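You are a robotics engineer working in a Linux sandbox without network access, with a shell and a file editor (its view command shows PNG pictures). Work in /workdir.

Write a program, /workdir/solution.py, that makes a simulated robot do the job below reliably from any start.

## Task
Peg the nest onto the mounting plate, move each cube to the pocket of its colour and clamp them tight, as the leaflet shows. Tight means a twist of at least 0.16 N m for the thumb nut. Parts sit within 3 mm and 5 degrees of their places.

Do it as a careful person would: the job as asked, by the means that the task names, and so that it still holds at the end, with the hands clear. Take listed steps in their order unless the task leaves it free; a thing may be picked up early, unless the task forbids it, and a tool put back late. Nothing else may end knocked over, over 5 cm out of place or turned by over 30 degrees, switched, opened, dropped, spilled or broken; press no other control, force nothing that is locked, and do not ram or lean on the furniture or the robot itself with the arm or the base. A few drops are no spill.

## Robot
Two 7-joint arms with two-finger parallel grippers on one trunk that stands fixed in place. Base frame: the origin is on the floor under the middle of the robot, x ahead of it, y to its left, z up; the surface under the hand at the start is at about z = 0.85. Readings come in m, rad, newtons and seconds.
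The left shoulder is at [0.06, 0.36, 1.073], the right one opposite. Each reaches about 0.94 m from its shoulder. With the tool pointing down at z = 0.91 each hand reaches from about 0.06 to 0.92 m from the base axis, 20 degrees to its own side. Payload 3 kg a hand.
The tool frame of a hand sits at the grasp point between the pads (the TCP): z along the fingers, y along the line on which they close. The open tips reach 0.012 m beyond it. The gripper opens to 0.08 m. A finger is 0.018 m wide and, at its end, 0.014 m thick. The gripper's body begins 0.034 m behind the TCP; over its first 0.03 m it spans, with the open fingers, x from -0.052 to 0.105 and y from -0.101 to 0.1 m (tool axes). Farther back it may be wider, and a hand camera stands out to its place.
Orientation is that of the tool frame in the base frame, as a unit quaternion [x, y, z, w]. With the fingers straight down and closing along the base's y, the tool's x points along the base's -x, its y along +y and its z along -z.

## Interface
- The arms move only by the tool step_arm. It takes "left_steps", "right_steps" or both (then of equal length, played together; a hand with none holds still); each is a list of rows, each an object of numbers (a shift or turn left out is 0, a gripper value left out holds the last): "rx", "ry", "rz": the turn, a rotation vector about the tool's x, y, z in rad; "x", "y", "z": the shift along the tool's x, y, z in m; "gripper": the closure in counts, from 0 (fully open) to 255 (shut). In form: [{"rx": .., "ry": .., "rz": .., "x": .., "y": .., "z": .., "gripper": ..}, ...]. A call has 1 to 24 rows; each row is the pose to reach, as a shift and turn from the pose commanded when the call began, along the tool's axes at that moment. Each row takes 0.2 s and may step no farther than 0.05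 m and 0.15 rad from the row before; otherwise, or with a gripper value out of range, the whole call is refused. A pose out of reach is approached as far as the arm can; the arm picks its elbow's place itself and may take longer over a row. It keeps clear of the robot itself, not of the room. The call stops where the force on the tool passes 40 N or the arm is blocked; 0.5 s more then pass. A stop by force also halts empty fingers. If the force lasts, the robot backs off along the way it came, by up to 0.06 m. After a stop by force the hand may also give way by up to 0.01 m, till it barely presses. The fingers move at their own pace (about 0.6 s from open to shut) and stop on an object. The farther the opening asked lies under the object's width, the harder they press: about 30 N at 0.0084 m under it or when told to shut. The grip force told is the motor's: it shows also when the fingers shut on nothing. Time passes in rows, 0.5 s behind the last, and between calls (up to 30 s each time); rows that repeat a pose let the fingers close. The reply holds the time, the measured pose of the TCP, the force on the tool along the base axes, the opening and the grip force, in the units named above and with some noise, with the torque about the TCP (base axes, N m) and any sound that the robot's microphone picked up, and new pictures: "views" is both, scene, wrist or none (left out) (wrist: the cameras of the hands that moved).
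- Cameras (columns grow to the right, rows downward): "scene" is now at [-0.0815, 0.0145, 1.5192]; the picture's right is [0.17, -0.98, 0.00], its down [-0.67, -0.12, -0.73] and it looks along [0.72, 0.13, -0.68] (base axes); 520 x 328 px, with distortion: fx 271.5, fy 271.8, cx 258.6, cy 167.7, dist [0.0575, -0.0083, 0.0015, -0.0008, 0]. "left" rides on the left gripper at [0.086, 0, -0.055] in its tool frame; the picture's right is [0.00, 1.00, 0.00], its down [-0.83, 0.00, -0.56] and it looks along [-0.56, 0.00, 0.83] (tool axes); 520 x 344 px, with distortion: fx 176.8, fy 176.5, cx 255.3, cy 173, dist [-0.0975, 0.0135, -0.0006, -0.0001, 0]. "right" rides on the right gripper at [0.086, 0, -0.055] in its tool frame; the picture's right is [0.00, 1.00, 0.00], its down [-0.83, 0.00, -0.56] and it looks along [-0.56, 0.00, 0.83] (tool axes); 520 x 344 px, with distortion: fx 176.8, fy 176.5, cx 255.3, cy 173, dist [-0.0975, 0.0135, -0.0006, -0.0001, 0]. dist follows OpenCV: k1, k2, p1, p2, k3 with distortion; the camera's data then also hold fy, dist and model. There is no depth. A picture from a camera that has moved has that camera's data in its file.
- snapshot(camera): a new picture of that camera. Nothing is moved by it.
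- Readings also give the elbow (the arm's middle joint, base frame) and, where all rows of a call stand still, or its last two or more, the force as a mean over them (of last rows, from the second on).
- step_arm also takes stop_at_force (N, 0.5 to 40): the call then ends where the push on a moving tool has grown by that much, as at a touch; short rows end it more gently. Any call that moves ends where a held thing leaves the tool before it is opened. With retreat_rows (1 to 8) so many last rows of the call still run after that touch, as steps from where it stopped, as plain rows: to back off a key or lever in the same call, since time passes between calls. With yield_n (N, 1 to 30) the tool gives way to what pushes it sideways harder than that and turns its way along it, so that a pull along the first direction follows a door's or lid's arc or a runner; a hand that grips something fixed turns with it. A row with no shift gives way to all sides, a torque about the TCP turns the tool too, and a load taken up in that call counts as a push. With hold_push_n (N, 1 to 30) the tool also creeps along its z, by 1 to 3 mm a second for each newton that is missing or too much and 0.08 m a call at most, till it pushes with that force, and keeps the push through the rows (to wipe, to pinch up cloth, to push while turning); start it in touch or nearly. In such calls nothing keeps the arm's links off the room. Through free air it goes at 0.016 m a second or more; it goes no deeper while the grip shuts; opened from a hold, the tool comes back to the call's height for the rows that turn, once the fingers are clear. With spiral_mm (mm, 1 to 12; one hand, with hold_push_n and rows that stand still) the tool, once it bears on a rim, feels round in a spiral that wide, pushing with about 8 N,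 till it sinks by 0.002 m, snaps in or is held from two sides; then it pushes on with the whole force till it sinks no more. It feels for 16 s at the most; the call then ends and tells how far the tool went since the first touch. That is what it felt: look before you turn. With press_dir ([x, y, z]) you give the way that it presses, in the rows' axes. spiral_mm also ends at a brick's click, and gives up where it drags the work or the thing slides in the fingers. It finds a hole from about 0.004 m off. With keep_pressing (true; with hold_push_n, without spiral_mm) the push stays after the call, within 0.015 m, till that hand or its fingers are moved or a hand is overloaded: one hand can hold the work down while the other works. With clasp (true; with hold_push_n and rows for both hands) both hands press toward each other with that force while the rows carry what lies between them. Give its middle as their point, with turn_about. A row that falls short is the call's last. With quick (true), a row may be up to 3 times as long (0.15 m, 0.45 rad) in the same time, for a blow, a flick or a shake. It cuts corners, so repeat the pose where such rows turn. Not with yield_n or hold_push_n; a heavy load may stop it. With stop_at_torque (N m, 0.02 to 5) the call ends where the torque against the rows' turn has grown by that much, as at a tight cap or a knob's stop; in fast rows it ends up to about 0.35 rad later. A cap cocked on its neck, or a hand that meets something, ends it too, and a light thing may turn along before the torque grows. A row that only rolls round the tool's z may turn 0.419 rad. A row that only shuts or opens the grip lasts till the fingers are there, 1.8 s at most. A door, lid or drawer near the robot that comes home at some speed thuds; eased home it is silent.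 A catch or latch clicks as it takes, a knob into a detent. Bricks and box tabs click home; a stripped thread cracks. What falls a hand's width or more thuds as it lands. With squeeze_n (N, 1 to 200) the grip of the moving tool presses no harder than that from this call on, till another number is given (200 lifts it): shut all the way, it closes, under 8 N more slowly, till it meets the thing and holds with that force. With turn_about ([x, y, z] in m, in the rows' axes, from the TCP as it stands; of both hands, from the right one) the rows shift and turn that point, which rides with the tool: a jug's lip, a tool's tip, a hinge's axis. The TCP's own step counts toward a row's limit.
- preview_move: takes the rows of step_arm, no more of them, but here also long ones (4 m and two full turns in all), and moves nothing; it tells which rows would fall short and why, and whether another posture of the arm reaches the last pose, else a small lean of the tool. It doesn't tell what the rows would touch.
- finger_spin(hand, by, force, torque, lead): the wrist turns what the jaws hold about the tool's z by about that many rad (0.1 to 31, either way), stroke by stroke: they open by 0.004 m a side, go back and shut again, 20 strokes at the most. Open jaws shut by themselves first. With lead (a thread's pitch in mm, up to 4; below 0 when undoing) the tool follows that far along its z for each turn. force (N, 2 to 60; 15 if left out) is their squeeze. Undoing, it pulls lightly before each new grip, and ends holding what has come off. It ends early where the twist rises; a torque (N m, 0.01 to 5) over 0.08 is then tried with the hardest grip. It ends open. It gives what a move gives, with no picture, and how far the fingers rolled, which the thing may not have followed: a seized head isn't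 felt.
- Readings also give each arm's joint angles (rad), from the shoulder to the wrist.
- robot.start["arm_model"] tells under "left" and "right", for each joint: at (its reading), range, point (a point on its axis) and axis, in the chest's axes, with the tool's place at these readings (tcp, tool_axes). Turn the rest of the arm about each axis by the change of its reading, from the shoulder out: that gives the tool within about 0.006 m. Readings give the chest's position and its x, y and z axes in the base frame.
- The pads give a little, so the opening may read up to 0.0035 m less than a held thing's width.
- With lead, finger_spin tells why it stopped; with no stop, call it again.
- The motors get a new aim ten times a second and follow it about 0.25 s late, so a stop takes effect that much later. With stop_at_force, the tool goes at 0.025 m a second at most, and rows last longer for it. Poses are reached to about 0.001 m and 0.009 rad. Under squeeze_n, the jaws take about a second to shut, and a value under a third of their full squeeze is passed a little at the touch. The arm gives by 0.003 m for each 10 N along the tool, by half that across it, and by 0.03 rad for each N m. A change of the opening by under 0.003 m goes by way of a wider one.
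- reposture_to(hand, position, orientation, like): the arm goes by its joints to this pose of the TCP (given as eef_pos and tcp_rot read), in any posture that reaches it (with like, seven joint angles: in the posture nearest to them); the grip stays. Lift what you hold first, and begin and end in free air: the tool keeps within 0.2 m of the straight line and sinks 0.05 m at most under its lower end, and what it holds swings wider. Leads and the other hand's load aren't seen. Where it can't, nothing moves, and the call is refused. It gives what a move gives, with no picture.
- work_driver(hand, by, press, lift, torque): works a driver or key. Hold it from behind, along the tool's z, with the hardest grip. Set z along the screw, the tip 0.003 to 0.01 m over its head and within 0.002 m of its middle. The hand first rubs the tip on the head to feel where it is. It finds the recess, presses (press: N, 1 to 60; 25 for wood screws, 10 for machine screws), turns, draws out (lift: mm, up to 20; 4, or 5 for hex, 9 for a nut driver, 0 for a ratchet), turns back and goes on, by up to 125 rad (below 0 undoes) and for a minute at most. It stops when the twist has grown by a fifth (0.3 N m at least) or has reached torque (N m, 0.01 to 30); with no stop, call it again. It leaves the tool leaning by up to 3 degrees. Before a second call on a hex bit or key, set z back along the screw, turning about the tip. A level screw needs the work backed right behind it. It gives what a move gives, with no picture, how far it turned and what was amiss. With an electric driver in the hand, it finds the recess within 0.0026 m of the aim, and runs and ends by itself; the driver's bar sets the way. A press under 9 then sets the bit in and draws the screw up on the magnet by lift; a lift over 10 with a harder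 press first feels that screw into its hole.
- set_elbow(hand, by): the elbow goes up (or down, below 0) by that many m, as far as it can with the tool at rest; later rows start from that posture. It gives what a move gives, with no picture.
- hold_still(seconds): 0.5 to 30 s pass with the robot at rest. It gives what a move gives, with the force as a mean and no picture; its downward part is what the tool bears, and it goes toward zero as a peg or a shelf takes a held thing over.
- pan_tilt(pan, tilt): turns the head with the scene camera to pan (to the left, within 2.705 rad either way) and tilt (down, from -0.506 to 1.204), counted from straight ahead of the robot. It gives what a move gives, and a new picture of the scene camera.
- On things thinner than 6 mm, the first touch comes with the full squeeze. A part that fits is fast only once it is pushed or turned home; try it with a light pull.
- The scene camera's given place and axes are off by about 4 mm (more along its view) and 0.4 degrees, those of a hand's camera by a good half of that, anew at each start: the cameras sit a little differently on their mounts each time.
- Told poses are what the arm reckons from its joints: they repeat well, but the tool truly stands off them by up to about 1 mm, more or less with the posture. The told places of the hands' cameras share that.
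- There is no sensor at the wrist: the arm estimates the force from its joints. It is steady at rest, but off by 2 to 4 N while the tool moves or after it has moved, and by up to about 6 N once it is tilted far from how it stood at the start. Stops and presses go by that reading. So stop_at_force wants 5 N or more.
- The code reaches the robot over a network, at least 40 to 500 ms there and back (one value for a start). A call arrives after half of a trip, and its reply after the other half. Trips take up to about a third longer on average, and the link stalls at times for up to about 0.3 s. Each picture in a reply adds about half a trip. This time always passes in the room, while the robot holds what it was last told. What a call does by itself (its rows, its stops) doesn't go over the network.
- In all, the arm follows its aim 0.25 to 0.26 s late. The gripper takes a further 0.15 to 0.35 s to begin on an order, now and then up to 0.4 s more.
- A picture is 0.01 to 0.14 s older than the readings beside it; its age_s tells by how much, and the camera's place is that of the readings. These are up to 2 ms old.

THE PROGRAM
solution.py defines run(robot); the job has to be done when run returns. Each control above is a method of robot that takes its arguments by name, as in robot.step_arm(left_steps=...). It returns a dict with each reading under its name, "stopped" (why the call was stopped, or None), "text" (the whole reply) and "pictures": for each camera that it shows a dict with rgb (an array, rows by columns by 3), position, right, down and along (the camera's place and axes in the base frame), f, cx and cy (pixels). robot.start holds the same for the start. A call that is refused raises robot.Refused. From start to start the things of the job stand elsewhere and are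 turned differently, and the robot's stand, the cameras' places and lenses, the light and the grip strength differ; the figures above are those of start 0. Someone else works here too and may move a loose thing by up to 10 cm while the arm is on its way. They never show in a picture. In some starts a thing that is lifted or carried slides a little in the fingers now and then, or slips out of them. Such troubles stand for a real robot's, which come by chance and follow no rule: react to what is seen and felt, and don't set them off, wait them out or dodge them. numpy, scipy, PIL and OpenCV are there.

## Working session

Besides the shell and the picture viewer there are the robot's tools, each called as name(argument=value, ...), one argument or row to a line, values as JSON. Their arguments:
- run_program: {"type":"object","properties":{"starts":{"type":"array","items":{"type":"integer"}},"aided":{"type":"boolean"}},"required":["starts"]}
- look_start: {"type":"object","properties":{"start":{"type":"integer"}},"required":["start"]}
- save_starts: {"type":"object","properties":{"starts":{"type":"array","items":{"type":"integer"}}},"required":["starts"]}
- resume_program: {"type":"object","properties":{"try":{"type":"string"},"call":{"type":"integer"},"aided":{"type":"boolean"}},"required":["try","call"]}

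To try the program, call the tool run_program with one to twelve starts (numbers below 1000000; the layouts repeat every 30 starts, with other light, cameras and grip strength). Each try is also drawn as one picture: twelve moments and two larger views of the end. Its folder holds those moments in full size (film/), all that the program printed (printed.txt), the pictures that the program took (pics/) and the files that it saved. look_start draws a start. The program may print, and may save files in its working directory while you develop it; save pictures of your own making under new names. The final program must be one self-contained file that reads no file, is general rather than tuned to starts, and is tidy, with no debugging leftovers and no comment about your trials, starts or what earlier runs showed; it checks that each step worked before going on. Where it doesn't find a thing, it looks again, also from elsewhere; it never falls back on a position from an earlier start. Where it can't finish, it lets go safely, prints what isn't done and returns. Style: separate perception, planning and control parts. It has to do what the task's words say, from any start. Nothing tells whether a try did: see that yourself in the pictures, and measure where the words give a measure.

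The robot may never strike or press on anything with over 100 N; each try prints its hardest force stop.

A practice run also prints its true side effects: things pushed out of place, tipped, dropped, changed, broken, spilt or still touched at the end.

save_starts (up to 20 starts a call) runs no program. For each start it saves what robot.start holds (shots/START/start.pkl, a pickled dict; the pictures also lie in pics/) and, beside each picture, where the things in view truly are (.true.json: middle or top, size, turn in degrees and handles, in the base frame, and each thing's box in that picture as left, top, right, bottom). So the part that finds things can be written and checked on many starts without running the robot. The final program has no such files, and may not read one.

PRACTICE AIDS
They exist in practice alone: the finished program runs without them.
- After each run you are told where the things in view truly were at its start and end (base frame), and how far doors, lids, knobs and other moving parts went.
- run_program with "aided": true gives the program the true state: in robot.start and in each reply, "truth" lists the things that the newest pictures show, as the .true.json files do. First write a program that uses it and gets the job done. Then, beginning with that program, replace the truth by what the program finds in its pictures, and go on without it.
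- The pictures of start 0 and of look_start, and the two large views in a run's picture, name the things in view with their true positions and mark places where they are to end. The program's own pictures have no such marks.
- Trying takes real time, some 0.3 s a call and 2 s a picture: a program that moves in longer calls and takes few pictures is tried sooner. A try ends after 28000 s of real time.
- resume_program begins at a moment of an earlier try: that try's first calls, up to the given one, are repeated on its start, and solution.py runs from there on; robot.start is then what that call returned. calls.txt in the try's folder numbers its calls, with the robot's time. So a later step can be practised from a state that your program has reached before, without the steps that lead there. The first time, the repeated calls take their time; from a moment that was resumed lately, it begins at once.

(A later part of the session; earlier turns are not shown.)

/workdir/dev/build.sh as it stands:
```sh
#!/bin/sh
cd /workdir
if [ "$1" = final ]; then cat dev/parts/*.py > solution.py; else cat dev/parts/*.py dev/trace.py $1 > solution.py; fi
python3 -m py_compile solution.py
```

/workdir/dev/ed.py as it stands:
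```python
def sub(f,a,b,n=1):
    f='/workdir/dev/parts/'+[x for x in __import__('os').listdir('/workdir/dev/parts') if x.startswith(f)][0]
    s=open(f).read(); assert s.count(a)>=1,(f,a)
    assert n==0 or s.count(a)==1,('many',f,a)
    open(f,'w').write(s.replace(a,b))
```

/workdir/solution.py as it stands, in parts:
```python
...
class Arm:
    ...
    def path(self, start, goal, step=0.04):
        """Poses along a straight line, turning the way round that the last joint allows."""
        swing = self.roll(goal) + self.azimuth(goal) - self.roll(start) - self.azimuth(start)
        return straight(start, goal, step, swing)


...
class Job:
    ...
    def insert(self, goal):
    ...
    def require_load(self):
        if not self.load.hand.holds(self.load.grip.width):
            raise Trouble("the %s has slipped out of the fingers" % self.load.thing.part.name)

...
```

```bash
cd /workdir && cp tmp/final_v9.py solution.py; grep -E "CLOCK|PRINT|PICK|LETGO" runs/054_start1207/log.txt | cut -c1-200
```

```text
CLOCK 0
PICK cross clamp (0.6143 -0.1501 0.9204 y44.8 t2.5) right lean 0.00 settle [0. 0. 0.] open 0.060 cost 11.2 [-0.      0.      0.0225]
LETGO cross clamp (0.4048 -0.1512 0.8515 y55.6 t0.3) vs seat None
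CLOCK 76
PICK white cube (0.5793 -0.1858 0.8708 y-0.5 t0.0) right lean 0.00 settle [0. 0. 0.] open 0.056 cost 16.1 [0.    0.    0.046]
LETGO white cube (0.5846 -0.3308 0.8508 y-15.8 t0.3) vs seat None
CLOCK 151
PICK red cube (0.6495 -0.1861 0.8712 y-0.8 t0.0) right lean 0.00 settle [0. 0. 0.] open 0.056 cost 15.0 [0.    0.    0.046]
LETGO red cube (0.7043 -0.3313 0.8501 y-14.5 t0.2) vs seat None
CLOCK 242
PICK blue cube (0.5793 -0.1159 0.8710 y0.8 t0.0) right lean 0.00 settle [ 0.   0.  -0.2] open 0.080 cost 12.0 [0.    0.    0.046]
LETGO blue cube (0.4944 0.0297 0.8496 y6.4 t0.4) vs seat None
CLOCK 349
PICK thumb nut/UP (0.6254 -0.0803 0.8733 y178.8 t43.6) right lean 0.00 settle [0. 0. 0.] open 0.036 cost 14.2 [-0.      0.      0.0165]
LETGO thumb nut (0.4047 -0.0306 0.8501 y173.2 t0.2) vs seat None
CLOCK 409
PICK blue cube (0.4963 0.0282 0.8497 y13.9 t0.0) right lean 0.00 settle [0. 0. 0.] open 0.080 cost 1.8 [0.    0.    0.046]
LETGO blue cube (0.5790 -0.1150 0.8709 y-0.5 t0.1) vs seat [ 0.7 -0.1 -0.1]
CLOCK 445
PICK red cube (0.7037 -0.3314 0.8499 y-14.7 t0.0) right lean 0.00 settle [0. 0. 0.] open 0.080 cost 1.4 [0.    0.    0.046]
LETGO red cube (0.6496 -0.1855 0.8712 y0.2 t0.4) vs seat [ 0.3 -0.4  0.4]
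CLOCK 487
PICK white cube (0.5845 -0.3319 0.8501 y-15.9 t0.0) right lean 0.00 settle [0. 0. 0.] open 0.080 cost 1.4 [0.    0.    0.046]
LETGO white cube (0.5791 -0.1857 0.8716 y0.1 t0.2) vs seat [-0.1 -0.5  0.7]
CLOCK 527
PICK cross clamp (0.4054 -0.1499 0.8492 y54.4 t0.0) right lean 0.00 settle [0. 0. 0.] open 0.060 cost 1.1 [0.     0.     0.0225]
LETGO cross clamp (0.6145 -0.1495 0.9212 y45.2 t0.3) vs seat [-0.1  0.2  0.4]
CLOCK 591
PICK thumb nut/UP (0.4025 -0.0302 0.8503 y173.5 t16.2) right lean 0.00 settle [0. 0. 0.] open 0.044 cost 12.5 [-0.     -0.      0.0165]
CLOCK 707
LETGO thumb nut (0.6136 -0.1540 0.9467 y-90.2 t0.4) vs seat [-0.7 -3.9 -3.1]
CLOCK 770
PRINT #218 The thumb nut bears a twist of 0.51 N m and stands 0.1 mm over the clamp, which is 0.5 degrees askew.
PRINT #220 The fixture is built and clamped tight.
```

```bash
cd /workdir && for f in runs/0[2-5]*/log.txt; do if grep -q "clamped tight" $f; then echo "$(grep -cE '^PICK|Trying again|bears a twist' $f) $f"; fi; done | sort -rn | head -4
python3 - <<'E'
import sys; sys.path.insert(0,'dev')
from ed import sub
sub('80','''        load, seat = self.load, self.load.seat
        load.chances -= 1
''','''        self.require_load()
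        load, seat = self.load, self.load.seat
        load.chances -= 1
''')
sub('80','MOST_SQUARINGS = 60, 12','MOST_SQUARINGS = 45, 12')
E
sh dev/build.sh final && awk 'length>120' solution.py | wc -l && diff tmp/final_v9.py solution.py; cp solution.py tmp/final_v10.py; cp -r dev/parts tmp/parts_v10
```

```text
33 runs/020_start86/log.txt
30 runs/030_start145/log.txt
30 runs/030_start131/log.txt
29 runs/030_start120/log.txt
0
1159a1160,1162
>     def over(self, pose):
>         return self.pose[2, 3] - pose[2, 3]
> 
1219c1222
<         """Push down and feel round in a spiral till the held part sinks."""
---
>         """Push down and feel round in a spiral till the held part sinks; False if nothing ended the search."""
1223a1227
>         return bool(self.reply["stopped"])
1413c1417
<         """Keep track of loose things near a camera, which someone may have moved."""
---
>         """Keep track of loose things near a camera, which someone may have moved; one hemmed in shows too little."""
1415c1419
<             if (thing.known and np.linalg.norm(thing.pose[:3, 3] - view.eye) < 0.35
---
>             if (thing.known and not thing.hemmed_in and np.linalg.norm(thing.pose[:3, 3] - view.eye) < 0.35
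1450c1454
< MOST_MOVES, MOST_SETBACKS, MOST_KNOCKS, MOST_SQUARINGS = 60, 12, 3, 3
---
> MOST_MOVES, MOST_SETBACKS, MOST_KNOCKS, MOST_SQUARINGS = 45, 12, 3, 3
1467a1472,1474
>     def __post_init__(self):
>         self.first_hold = self.hold
> 
1687a1695
>         self.require_load()
1768,1769c1776,1780
<         if hand.pose[2, 3] - tool[2, 3] > 0.004:
<             hand.feel_for_hole()
---
>         stuck = hand.over(tool) > 0.004
>         if seat.part is NUT:    # its depth in the fingers is hard to see, so the grasp has a say as well
>             stuck = max(hand.over(tool), hand.over(goal @ load.first_hold)) > 0.002
>         if stuck:
>             stuck = not hand.feel_for_hole() or hand.over(tool) > 0.004
1771c1782
<         if hand.pose[2, 3] - tool[2, 3] > 0.004:
---
>         if stuck:
```

run_program(
  starts=[2017,2048,2079,2110,2143,2174,2205,2236,2267,2298,2329,2363],
)

```text
start 2017: the program ran to its end; ended at 619 s after 228 calls; force stops 0; side effects: none; picture: runs/055_start2017/film.png
truly, at the start (base frame, m): cube nest middle [0.541, -0.006, 0.906], turned -72.0 degrees; blue cube middle [0.809, -0.399, 0.875], turned 23.0 degrees; white cube middle [0.944, -0.352, 0.875], turned -77.0 degrees; red cube middle [0.564, -0.484, 0.875], turned -145.0 degrees; blue cube middle [0.837, -0.314, 0.875], turned 84.0 degrees; cross clamp middle [0.607, 0.379, 0.86], turned -43.0 degrees; thumb nut middle [0.526, 0.193, 0.858], turned -130.0 degrees; nest kit tray middle [0.66, 0.16, 0.857], turned -90.0 degrees; feeder power switch middle [0.971, 0.208, 0.964], turned to -12.0 degrees (shut -12.0, open 12.0)
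truly, at the end (base frame, m): cube nest middle [0.615, -0.152, 0.907], turned -90.0 degrees; blue cube middle [0.651, -0.117, 0.896], turned 89.0 degrees; white cube middle [0.58, -0.186, 0.896], turned 0.0 degrees; red cube middle [0.65, -0.187, 0.896], turned -90.0 degrees; blue cube middle [0.58, -0.116, 0.896], turned 90.0 degrees; cross clamp middle [0.615, -0.152, 0.931], turned -46.0 degrees; thumb nut middle [0.615, -0.152, 0.949], turned 162.0 degrees
truly, parts that move: feeder power switch turns from -12 (shut) to 12 (open) degrees: -12 at the start, -12 to -12 on the way, -12 at the end; emergency stop button slides from 0 (shut) to 5 (open) mm: 0 at the start, 0 to 0 on the way, 0 at the end
The thumb nut bears a twist of 0.54 N m and stands 0.6 mm over the clamp, which is 0.8 degrees askew.
The fixture is built and clamped tight.

start 2048: the program ran to its end; ended at 592 s after 195 calls; force stops 0; side effects: none; picture: runs/055_start2048/film.png
truly, at the start (base frame, m): cube nest middle [0.567, 0.13, 0.905], turned 162.0 degrees; blue cube middle [0.759, -0.269, 0.875], turned 129.0 degrees; white cube middle [0.523, -0.466, 0.875], turned 126.0 degrees; red cube middle [0.555, -0.237, 0.875], turned 148.0 degrees; blue cube middle [0.77, -0.484, 0.875], turned -53.0 degrees; cross clamp middle [0.675, 0.315, 0.864], turned -48.0 degrees; thumb nut middle [0.515, 0.258, 0.858], turned -74.0 degrees
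truly, at the end (base frame, m): cube nest middle [0.615, -0.052, 0.907], turned -90.0 degrees; blue cube middle [0.581, -0.016, 0.896], turned 180.0 degrees; white cube middle [0.58, -0.086, 0.896], turned 179.0 degrees; red cube middle [0.649, -0.087, 0.896], turned 180.0 degrees; blue cube middle [0.65, -0.017, 0.896], turned -1.0 degrees; cross clamp middle [0.615, -0.052, 0.931], turned -46.0 degrees; thumb nut middle [0.615, -0.052, 0.949], turned -104.0 degrees; nest kit tray middle [0.66, 0.26, 0.857], turned -90.0 degrees
truly, parts that move: feeder power switch turns from -12 (shut) to 12 (open) degrees: -12 at the start, -12 to -12 on the way, -12 at the end; hopper lid turns from 0 (shut) to 110 (open) degrees: -0 at the start, -0 to -0 on the way, -0 at the end
The thumb nut bears a twist of 0.33 N m and stands 0.5 mm over the clamp, which is 0.5 degrees askew.
The fixture is built and clamped tight.

start 2079: the program ran to its end; ended at 548 s after 193 calls; force stops 0; side effects: none; picture: runs/055_start2079/film.png
truly, at the start (base frame, m): cube nest middle [0.725, 0.166, 0.906], turned 18.0 degrees; blue cube middle [0.641, -0.275, 0.875], turned 154.0 degrees; white cube middle [0.756, -0.352, 0.875], turned -132.0 degrees; red cube middle [0.789, -0.174, 0.875], turned 100.0 degrees; blue cube middle [0.547, -0.346, 0.875], turned -109.0 degrees; cross clamp middle [0.675, 0.365, 0.864], turned -48.0 degrees; thumb nut middle [0.541, 0.223, 0.858], turned -58.0 degrees; nest kit tray middle [0.66, 0.31, 0.857], turned -90.0 degrees; cube fixture leaflet middle [0.92, 0.09, 0.983], turned -90.0 degrees
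truly, at the end (base frame, m): cube nest middle [0.615, -0.002, 0.907], turned -90.0 degrees; blue cube middle [0.65, 0.033, 0.896], turned 179.0 degrees; white cube middle [0.58, -0.036, 0.896], turned -90.0 degrees; red cube middle [0.649, -0.037, 0.896], turned 179.0 degrees; blue cube middle [0.58, 0.034, 0.896], turned -90.0 degrees; cross clamp middle [0.615, -0.002, 0.931], turned -46.0 degrees; thumb nut middle [0.615, -0.002, 0.949], turned -91.0 degrees; nest kit tray middle [0.66, 0.31, 0.857], turned -90.0 degrees
truly, parts that move: feeder power switch turns from -12 (shut) to 12 (open) degrees: -12 at the start, -12 to -12 on the way, -12 at the end; hopper lid turns from 0 (shut) to 110 (open) degrees: -0 at the start, -0 to -0 on the way, -0 at the end
The thumb nut bears a twist of 0.60 N m and stands 0.1 mm over the clamp, which is 1.1 degrees askew.
The fixture is built and clamped tight.

start 2110: the program ran to its end; ended at 592 s after 213 calls; force stops 0; side effects: none; picture: runs/055_start2110/film.png
truly, at the start (base frame, m): cube nest middle [0.659, 0.239, 0.905], turned -90.0 degrees; blue cube middle [0.77, -0.177, 0.875], turned 96.0 degrees; white cube middle [0.52, -0.319, 0.875], turned 102.0 degrees; red cube middle [0.884, -0.19, 0.875], turned 173.0 degrees; blue cube middle [0.555, -0.135, 0.875], turned -116.0 degrees; cross clamp middle [0.673, 0.381, 0.864], turned -48.0 degrees; thumb nut middle [0.536, 0.398, 0.858], turned -42.0 degrees; nest kit tray middle [0.659, 0.326, 0.857], turned -90.0 degrees
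truly, at the end (base frame, m): cube nest middle [0.615, -0.001, 0.907], turned -90.0 degrees; blue cube middle [0.581, 0.034, 0.896], turned 90.0 degrees; white cube middle [0.58, -0.036, 0.896], turned 179.0 degrees; red cube middle [0.65, -0.036, 0.896], turned 179.0 degrees; blue cube middle [0.651, 0.034, 0.896], turned -90.0 degrees; cross clamp middle [0.615, -0.001, 0.931], turned -46.0 degrees; thumb nut middle [0.615, -0.001, 0.949], turned -116.0 degrees; nest kit tray middle [0.659, 0.326, 0.857], turned -90.0 degrees
truly, parts that move: feeder power switch turns from -12 (shut) to 12 (open) degrees: -12 at the start, -12 to -12 on the way, -12 at the end; hopper lid turns from 0 (shut) to 110 (open) degrees: -0 at the start, -0 to -0 on the way, -0 at the end
The thumb nut bears a twist of 0.43 N m and stands 0.4 mm over the clamp, which is 0.2 degrees askew.
The fixture is built and clamped tight.

start 2143: the program ran to its end; ended at 635 s after 204 calls; force stops 0; side effects: none; picture: runs/055_start2143/film.png
truly, at the start (base frame, m): cube nest middle [0.715, 0.225, 0.906], turned -9.0 degrees; blue cube middle [0.776, 0.005, 0.875], turned 2.0 degrees; white cube middle [0.584, -0.132, 0.875], turned 155.0 degrees; red cube middle [0.764, -0.256, 0.875], turned -153.0 degrees; blue cube middle [0.672, -0.405, 0.875], turned -24.0 degrees; cross clamp middle [0.675, 0.415, 0.864], turned -48.0 degrees; thumb nut middle [0.606, 0.556, 0.858], turned -22.0 degrees; nest kit tray middle [0.66, 0.36, 0.857], turned -90.0 degrees; cube fixture leaflet middle [0.92, 0.14, 0.983], turned -90.0 degrees
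truly, at the end (base frame, m): cube nest middle [0.615, 0.048, 0.907], turned -90.0 degrees; blue cube middle [0.58, 0.084, 0.896], turned 0.0 degrees; white cube middle [0.579, 0.014, 0.896], turned 179.0 degrees; red cube middle [0.649, 0.013, 0.896], turned -91.0 degrees; blue cube middle [0.65, 0.083, 0.896], turned -1.0 degrees; cross clamp middle [0.614, 0.048, 0.931], turned -46.0 degrees; thumb nut middle [0.615, 0.048, 0.949], turned 27.0 degrees; nest kit tray middle [0.66, 0.36, 0.857], turned -90.0 degrees
truly, parts that move: feeder power switch turns from -12 (shut) to 12 (open) degrees: -12 at the start, -12 to -12 on the way, -12 at the end
The thumb nut bears a twist of 0.32 N m and stands -0.1 mm over the clamp, which is 1.1 degrees askew.
The fixture is built and clamped tight.

start 2174: the program ran to its end; ended at 624 s after 223 calls; force stops 0; side effects: none; picture: runs/055_start2174/film.png
truly, at the start (base frame, m): cube nest middle [0.788, 0.208, 0.906], turned 67.0 degrees; blue cube middle [0.94, -0.367, 0.875], turned -49.0 degrees; white cube middle [0.749, -0.402, 0.875], turned 134.0 degrees; red cube middle [0.678, -0.259, 0.875], turned 108.0 degrees; blue cube middle [0.829, -0.205, 0.875], turned -5.0 degrees; cross clamp middle [0.775, 0.415, 0.864], turned -48.0 degrees; thumb nut middle [0.657, 0.474, 0.858], turned 160.0 degrees; nest kit tray middle [0.76, 0.36, 0.857], turned -90.0 degrees
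truly, at the end (base frame, m): cube nest middle [0.715, 0.048, 0.907], turned -90.0 degrees; blue cube middle [0.68, 0.084, 0.896], turned 1.0 degrees; white cube middle [0.68, 0.014, 0.896], turned 180.0 degrees; red cube middle [0.75, 0.013, 0.896], turned 179.0 degrees; blue cube middle [0.75, 0.084, 0.896], turned 90.0 degrees; cross clamp middle [0.715, 0.048, 0.931], turned -46.0 degrees; thumb nut middle [0.715, 0.048, 0.949], turned 116.0 degrees; nest kit tray middle [0.76, 0.36, 0.857], turned -90.0 degrees
The thumb nut bears a twist of 0.51 N m and stands 0.5 mm over the clamp, which is 0.9 degrees askew.
The fixture is built and clamped tight.

start 2205: the program ran to its end; ended at 722 s after 244 calls; force stops 0; side effects: none; picture: runs/055_start2205/film.png
truly, at the start (base frame, m): cube nest middle [0.639, 0.273, 0.906], turned 120.0 degrees; blue cube middle [0.908, -0.237, 0.875], turned 36.0 degrees; white cube middle [0.565, -0.293, 0.875], turned -95.0 degrees; red cube middle [0.823, -0.139, 0.875], turned 100.0 degrees; blue cube middle [0.741, -0.096, 0.875], turned -99.0 degrees; cross clamp middle [0.704, 0.491, 0.864], turned 79.0 degrees; thumb nut middle [0.834, 0.299, 0.858], turned 127.0 degrees; nest kit tray middle [0.71, 0.41, 0.857], turned -90.0 degrees; cube fixture leaflet middle [0.97, 0.19, 0.983], turned -90.0 degrees
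truly, at the end (base frame, m): cube nest middle [0.665, 0.099, 0.907], turned -90.0 degrees; blue cube middle [0.63, 0.134, 0.896], turned 90.0 degrees; white cube middle [0.629, 0.064, 0.896], turned -90.0 degrees; red cube middle [0.7, 0.063, 0.896], turned 89.0 degrees; blue cube middle [0.7, 0.133, 0.896], turned -90.0 degrees; cross clamp middle [0.665, 0.098, 0.931], turned 45.0 degrees; thumb nut middle [0.665, 0.099, 0.949], turned 82.0 degrees; nest kit tray middle [0.71, 0.41, 0.857], turned -90.0 degrees
The thumb nut bears a twist of 0.38 N m and stands -0.3 mm over the clamp, which is 0.8 degrees askew.
The fixture is built and clamped tight.

start 2236: the program ran to its end; ended at 639 s after 206 calls; force stops 0; side effects: none; picture: runs/055_start2236/film.png
truly, at the start (base frame, m): cube nest middle [0.66, 0.173, 0.905], turned -90.0 degrees; blue cube middle [0.959, -0.326, 0.875], turned 26.0 degrees; white cube middle [0.726, -0.378, 0.875], turned -63.0 degrees; red cube middle [0.682, -0.474, 0.875], turned 57.0 degrees; blue cube middle [0.531, -0.187, 0.875], turned 39.0 degrees; cross clamp middle [0.675, 0.315, 0.864], turned -48.0 degrees; thumb nut middle [0.561, 0.435, 0.858], turned -66.0 degrees; nest kit tray middle [0.66, 0.26, 0.857], turned -90.0 degrees; feeder power switch middle [0.971, 0.308, 0.964], turned to -12.0 degrees (shut -12.0, open 12.0); cube fixture leaflet middle [0.92, 0.04, 0.983], turned -90.0 degrees
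truly, at the end (base frame, m): cube nest middle [0.615, -0.052, 0.907], turned -90.0 degrees; blue cube middle [0.58, -0.016, 0.896], turned 90.0 degrees; white cube middle [0.579, -0.086, 0.896], turned 0.0 degrees; red cube middle [0.649, -0.087, 0.896], turned 90.0 degrees; blue cube middle [0.65, -0.016, 0.896], turned 89.0 degrees; cross clamp middle [0.614, -0.051, 0.931], turned -45.0 degrees; thumb nut middle [0.615, -0.052, 0.949], turned -92.0 degrees; nest kit tray middle [0.66, 0.26, 0.857], turned -90.0 degrees
truly, parts that move: feeder power switch turns from -12 (shut) to 12 (open) degrees: -12 at the start, -12 to -12 on the way, -12 at the end; emergency stop button slides from 0 (shut) to 5 (open) mm: 0 at the start, 0 to 0 on the way, 0 at the end
The thumb nut bears a twist of 0.63 N m and stands -1.0 mm over the clamp, which is 0.2 degrees askew.
The fixture is built and clamped tight.

start 2267: the program ran to its end; ended at 655 s after 235 calls; force stops 0; side effects: none; picture: runs/055_start2267/film.png
truly, at the start (base frame, m): cube nest middle [0.61, 0.052, 0.906], turned 93.0 degrees; blue cube middle [0.889, -0.313, 0.875], turned 156.0 degrees; white cube middle [0.882, -0.427, 0.875], turned -32.0 degrees; red cube middle [0.709, -0.269, 0.875], turned 143.0 degrees; blue cube middle [0.764, -0.421, 0.875], turned 124.0 degrees; cross clamp middle [0.688, 0.311, 0.864], turned 106.0 degrees; thumb nut middle [0.559, 0.194, 0.858], turned 87.0 degrees; nest kit tray middle [0.71, 0.21, 0.857], turned -90.0 degrees
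truly, at the end (base frame, m): cube nest middle [0.665, -0.101, 0.907], turned -90.0 degrees; blue cube middle [0.631, -0.066, 0.896], turned 179.0 degrees; white cube middle [0.63, -0.136, 0.896], turned 0.0 degrees; red cube middle [0.7, -0.137, 0.896], turned 179.0 degrees; blue cube middle [0.7, -0.067, 0.896], turned 179.0 degrees; cross clamp middle [0.665, -0.101, 0.931], turned 134.0 degrees; thumb nut middle [0.665, -0.101, 0.949], turned 85.0 degrees
truly, parts that move: feeder power switch turns from -12 (shut) to 12 (open) degrees: -12 at the start, -12 to -12 on the way, -12 at the end
Trying again: the fingers did not close on the thumb nut as they should
Trying again: the thumb nut is not where it was
The thumb nut bears a twist of 0.42 N m and stands -0.1 mm over the clamp, which is 0.8 degrees askew.
The fixture is built and clamped tight.

start 2298: the program ran to its end; ended at 593 s after 191 calls; force stops 0; side effects: none; picture: runs/055_start2298/film.png
truly, at the start (base frame, m): cube nest middle [0.599, 0.173, 0.906], turned -140.0 degrees; blue cube middle [0.746, -0.389, 0.875], turned -24.0 degrees; white cube middle [0.6, -0.387, 0.875], turned -125.0 degrees; red cube middle [0.521, -0.314, 0.875], turned 88.0 degrees; blue cube middle [0.724, -0.145, 0.875], turned -107.0 degrees; cross clamp middle [0.675, 0.365, 0.864], turned -48.0 degrees; thumb nut middle [0.527, 0.35, 0.858], turned -1.0 degrees; nest kit tray middle [0.66, 0.31, 0.857], turned -90.0 degrees
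truly, at the end (base frame, m): cube nest middle [0.615, -0.002, 0.907], turned -90.0 degrees; blue cube middle [0.58, 0.034, 0.896], turned 1.0 degrees; white cube middle [0.58, -0.036, 0.896], turned -90.0 degrees; red cube middle [0.65, -0.036, 0.896], turned 90.0 degrees; blue cube middle [0.65, 0.034, 0.896], turned -90.0 degrees; cross clamp middle [0.615, -0.001, 0.931], turned -45.0 degrees; thumb nut middle [0.615, -0.002, 0.949], turned -55.0 degrees; nest kit tray middle [0.66, 0.31, 0.857], turned -90.0 degrees
truly, parts that move: feeder power switch turns from -12 (shut) to 12 (open) degrees: -12 at the start, -12 to -12 on the way, -12 at the end
The thumb nut bears a twist of 0.38 N m and stands 0.1 mm over the clamp, which is 0.6 degrees askew.
The fixture is built and clamped tight.

start 2329: the program ran to its end; ended at 689 s after 231 calls; force stops 0; side effects: none; picture: runs/055_start2329/film.png
truly, at the start (base frame, m): cube nest middle [0.806, 0.117, 0.906], turned -118.0 degrees; blue cube middle [0.906, -0.312, 0.875], turned -27.0 degrees; white cube middle [0.742, -0.184, 0.875], turned -82.0 degrees; red cube middle [0.985, -0.394, 0.875], turned 22.0 degrees; blue cube middle [0.598, -0.447, 0.875], turned 72.0 degrees; cross clamp middle [0.775, 0.315, 0.864], turned -48.0 degrees; thumb nut middle [0.674, 0.52, 0.857], turned 94.0 degrees; nest kit tray middle [0.76, 0.26, 0.857], turned -90.0 degrees
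truly, at the end (base frame, m): cube nest middle [0.715, -0.052, 0.907], turned -90.0 degrees; blue cube middle [0.68, -0.016, 0.896], turned 0.0 degrees; white cube middle [0.68, -0.086, 0.896], turned -90.0 degrees; red cube middle [0.75, -0.087, 0.896], turned 89.0 degrees; blue cube middle [0.75, -0.017, 0.896], turned 90.0 degrees; cross clamp middle [0.715, -0.052, 0.931], turned -45.0 degrees; thumb nut middle [0.715, -0.052, 0.949], turned 33.0 degrees
Trying again: the blue cube does not go in
The thumb nut bears a twist of 0.64 N m and stands -0.3 mm over the clamp, which is 0.3 degrees askew.
The fixture is built and clamped tight.

start 2363: the program ran to its end; ended at 634 s after 222 calls; force stops 0; side effects: none; picture: runs/055_start2363/film.png
truly, at the start (base frame, m): cube nest middle [0.734, 0.121, 0.906], turned -88.0 degrees; blue cube middle [0.922, -0.374, 0.875], turned 107.0 degrees; white cube middle [0.803, -0.154, 0.875], turned 136.0 degrees; red cube middle [0.812, -0.313, 0.875], turned -73.0 degrees; blue cube middle [0.922, -0.236, 0.875], turned -6.0 degrees; cross clamp middle [0.691, 0.331, 0.864], turned 28.0 degrees; thumb nut middle [0.605, 0.147, 0.858], turned -77.0 degrees; nest kit tray middle [0.71, 0.26, 0.857], turned -90.0 degrees
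truly, at the end (base frame, m): cube nest middle [0.665, -0.052, 0.907], turned -90.0 degrees; blue cube middle [0.7, -0.016, 0.896], turned 180.0 degrees; white cube middle [0.63, -0.086, 0.896], turned 89.0 degrees; red cube middle [0.7, -0.087, 0.896], turned -1.0 degrees; blue cube middle [0.63, -0.016, 0.896], turned -90.0 degrees; cross clamp middle [0.665, -0.052, 0.931], turned 46.0 degrees; thumb nut middle [0.665, -0.052, 0.949], turned -143.0 degrees
truly, parts that move: feeder power switch turns from -12 (shut) to 12 (open) degrees: -12 at the start, -12 to -12 on the way, -12 at the end
The thumb nut bears a twist of 0.57 N m and stands 0.3 mm over the clamp, which is 0.9 degrees askew.
The fixture is built and clamped tight.
```

```bash
cd /workdir && python3 - <<'E'
import cv2,glob,numpy as np
tiles=[]
for d in sorted(glob.glob('runs/055_start*')):
    f=sorted(glob.glob(d+'/pics/*.png'))[-1]
    im=cv2.imread(f)
    im=cv2.resize(im[40:280,120:400],(400,343),interpolation=cv2.INTER_CUBIC)
    cv2.putText(im,d[-4:],(5,20),0,0.7,(0,255,255),2); tiles.append(im)
cv2.imwrite('tmp/ends_055.png',np.vstack([np.hstack(tiles[i:i+4]) for i in (0,4,8)]))
E
cmp solution.py runs/055_start2017/solution.py && echo "solution.py is the tested file"; grep -nE "^import|^from" solution.py; grep -ciE "truth|pickle|debug|trial" solution.py
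```

```text
solution.py is the tested file
12:import contextlib
13:import itertools
14:import math
15:from dataclasses import dataclass, replace
17:import cv2
18:import numpy as np
19:from scipy.optimize import least_squares
20:from scipy.spatial.transform import Rotation
2
```

View /workdir/tmp/ends_055.png

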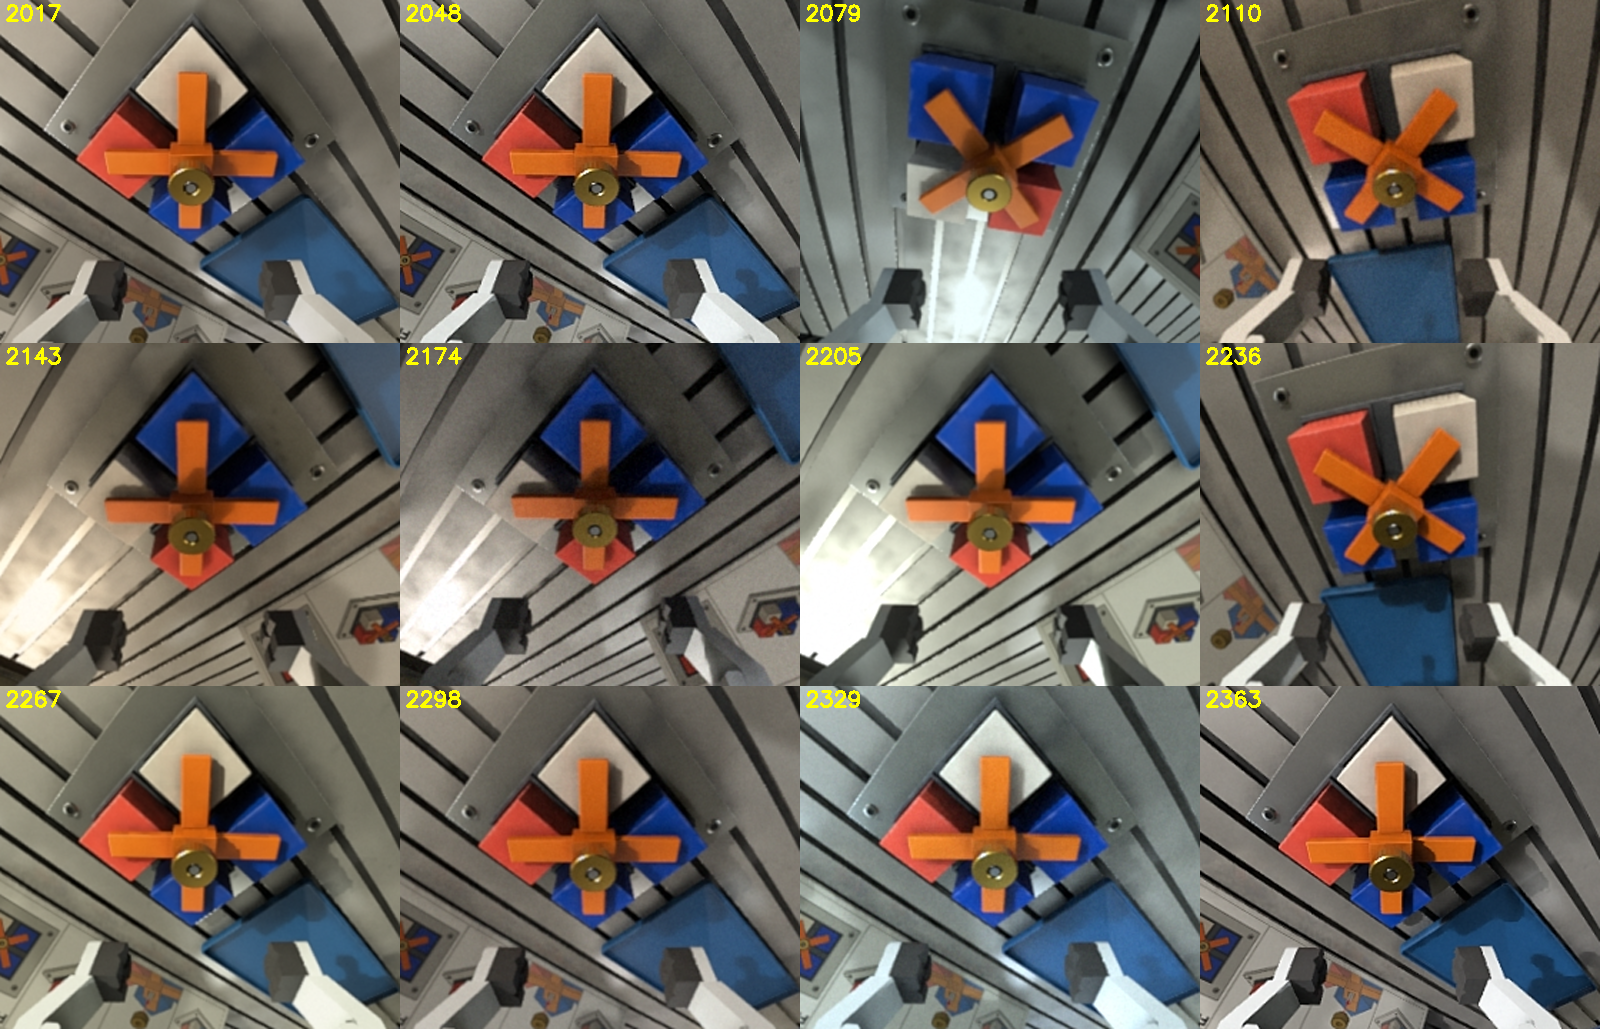

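```bash
cd /workdir && grep -niE "truth|pickle|debug|trial" solution.py
```

```text
480:        def errors(trial):
481:            pose = nudged(guess, trial, axes)
```

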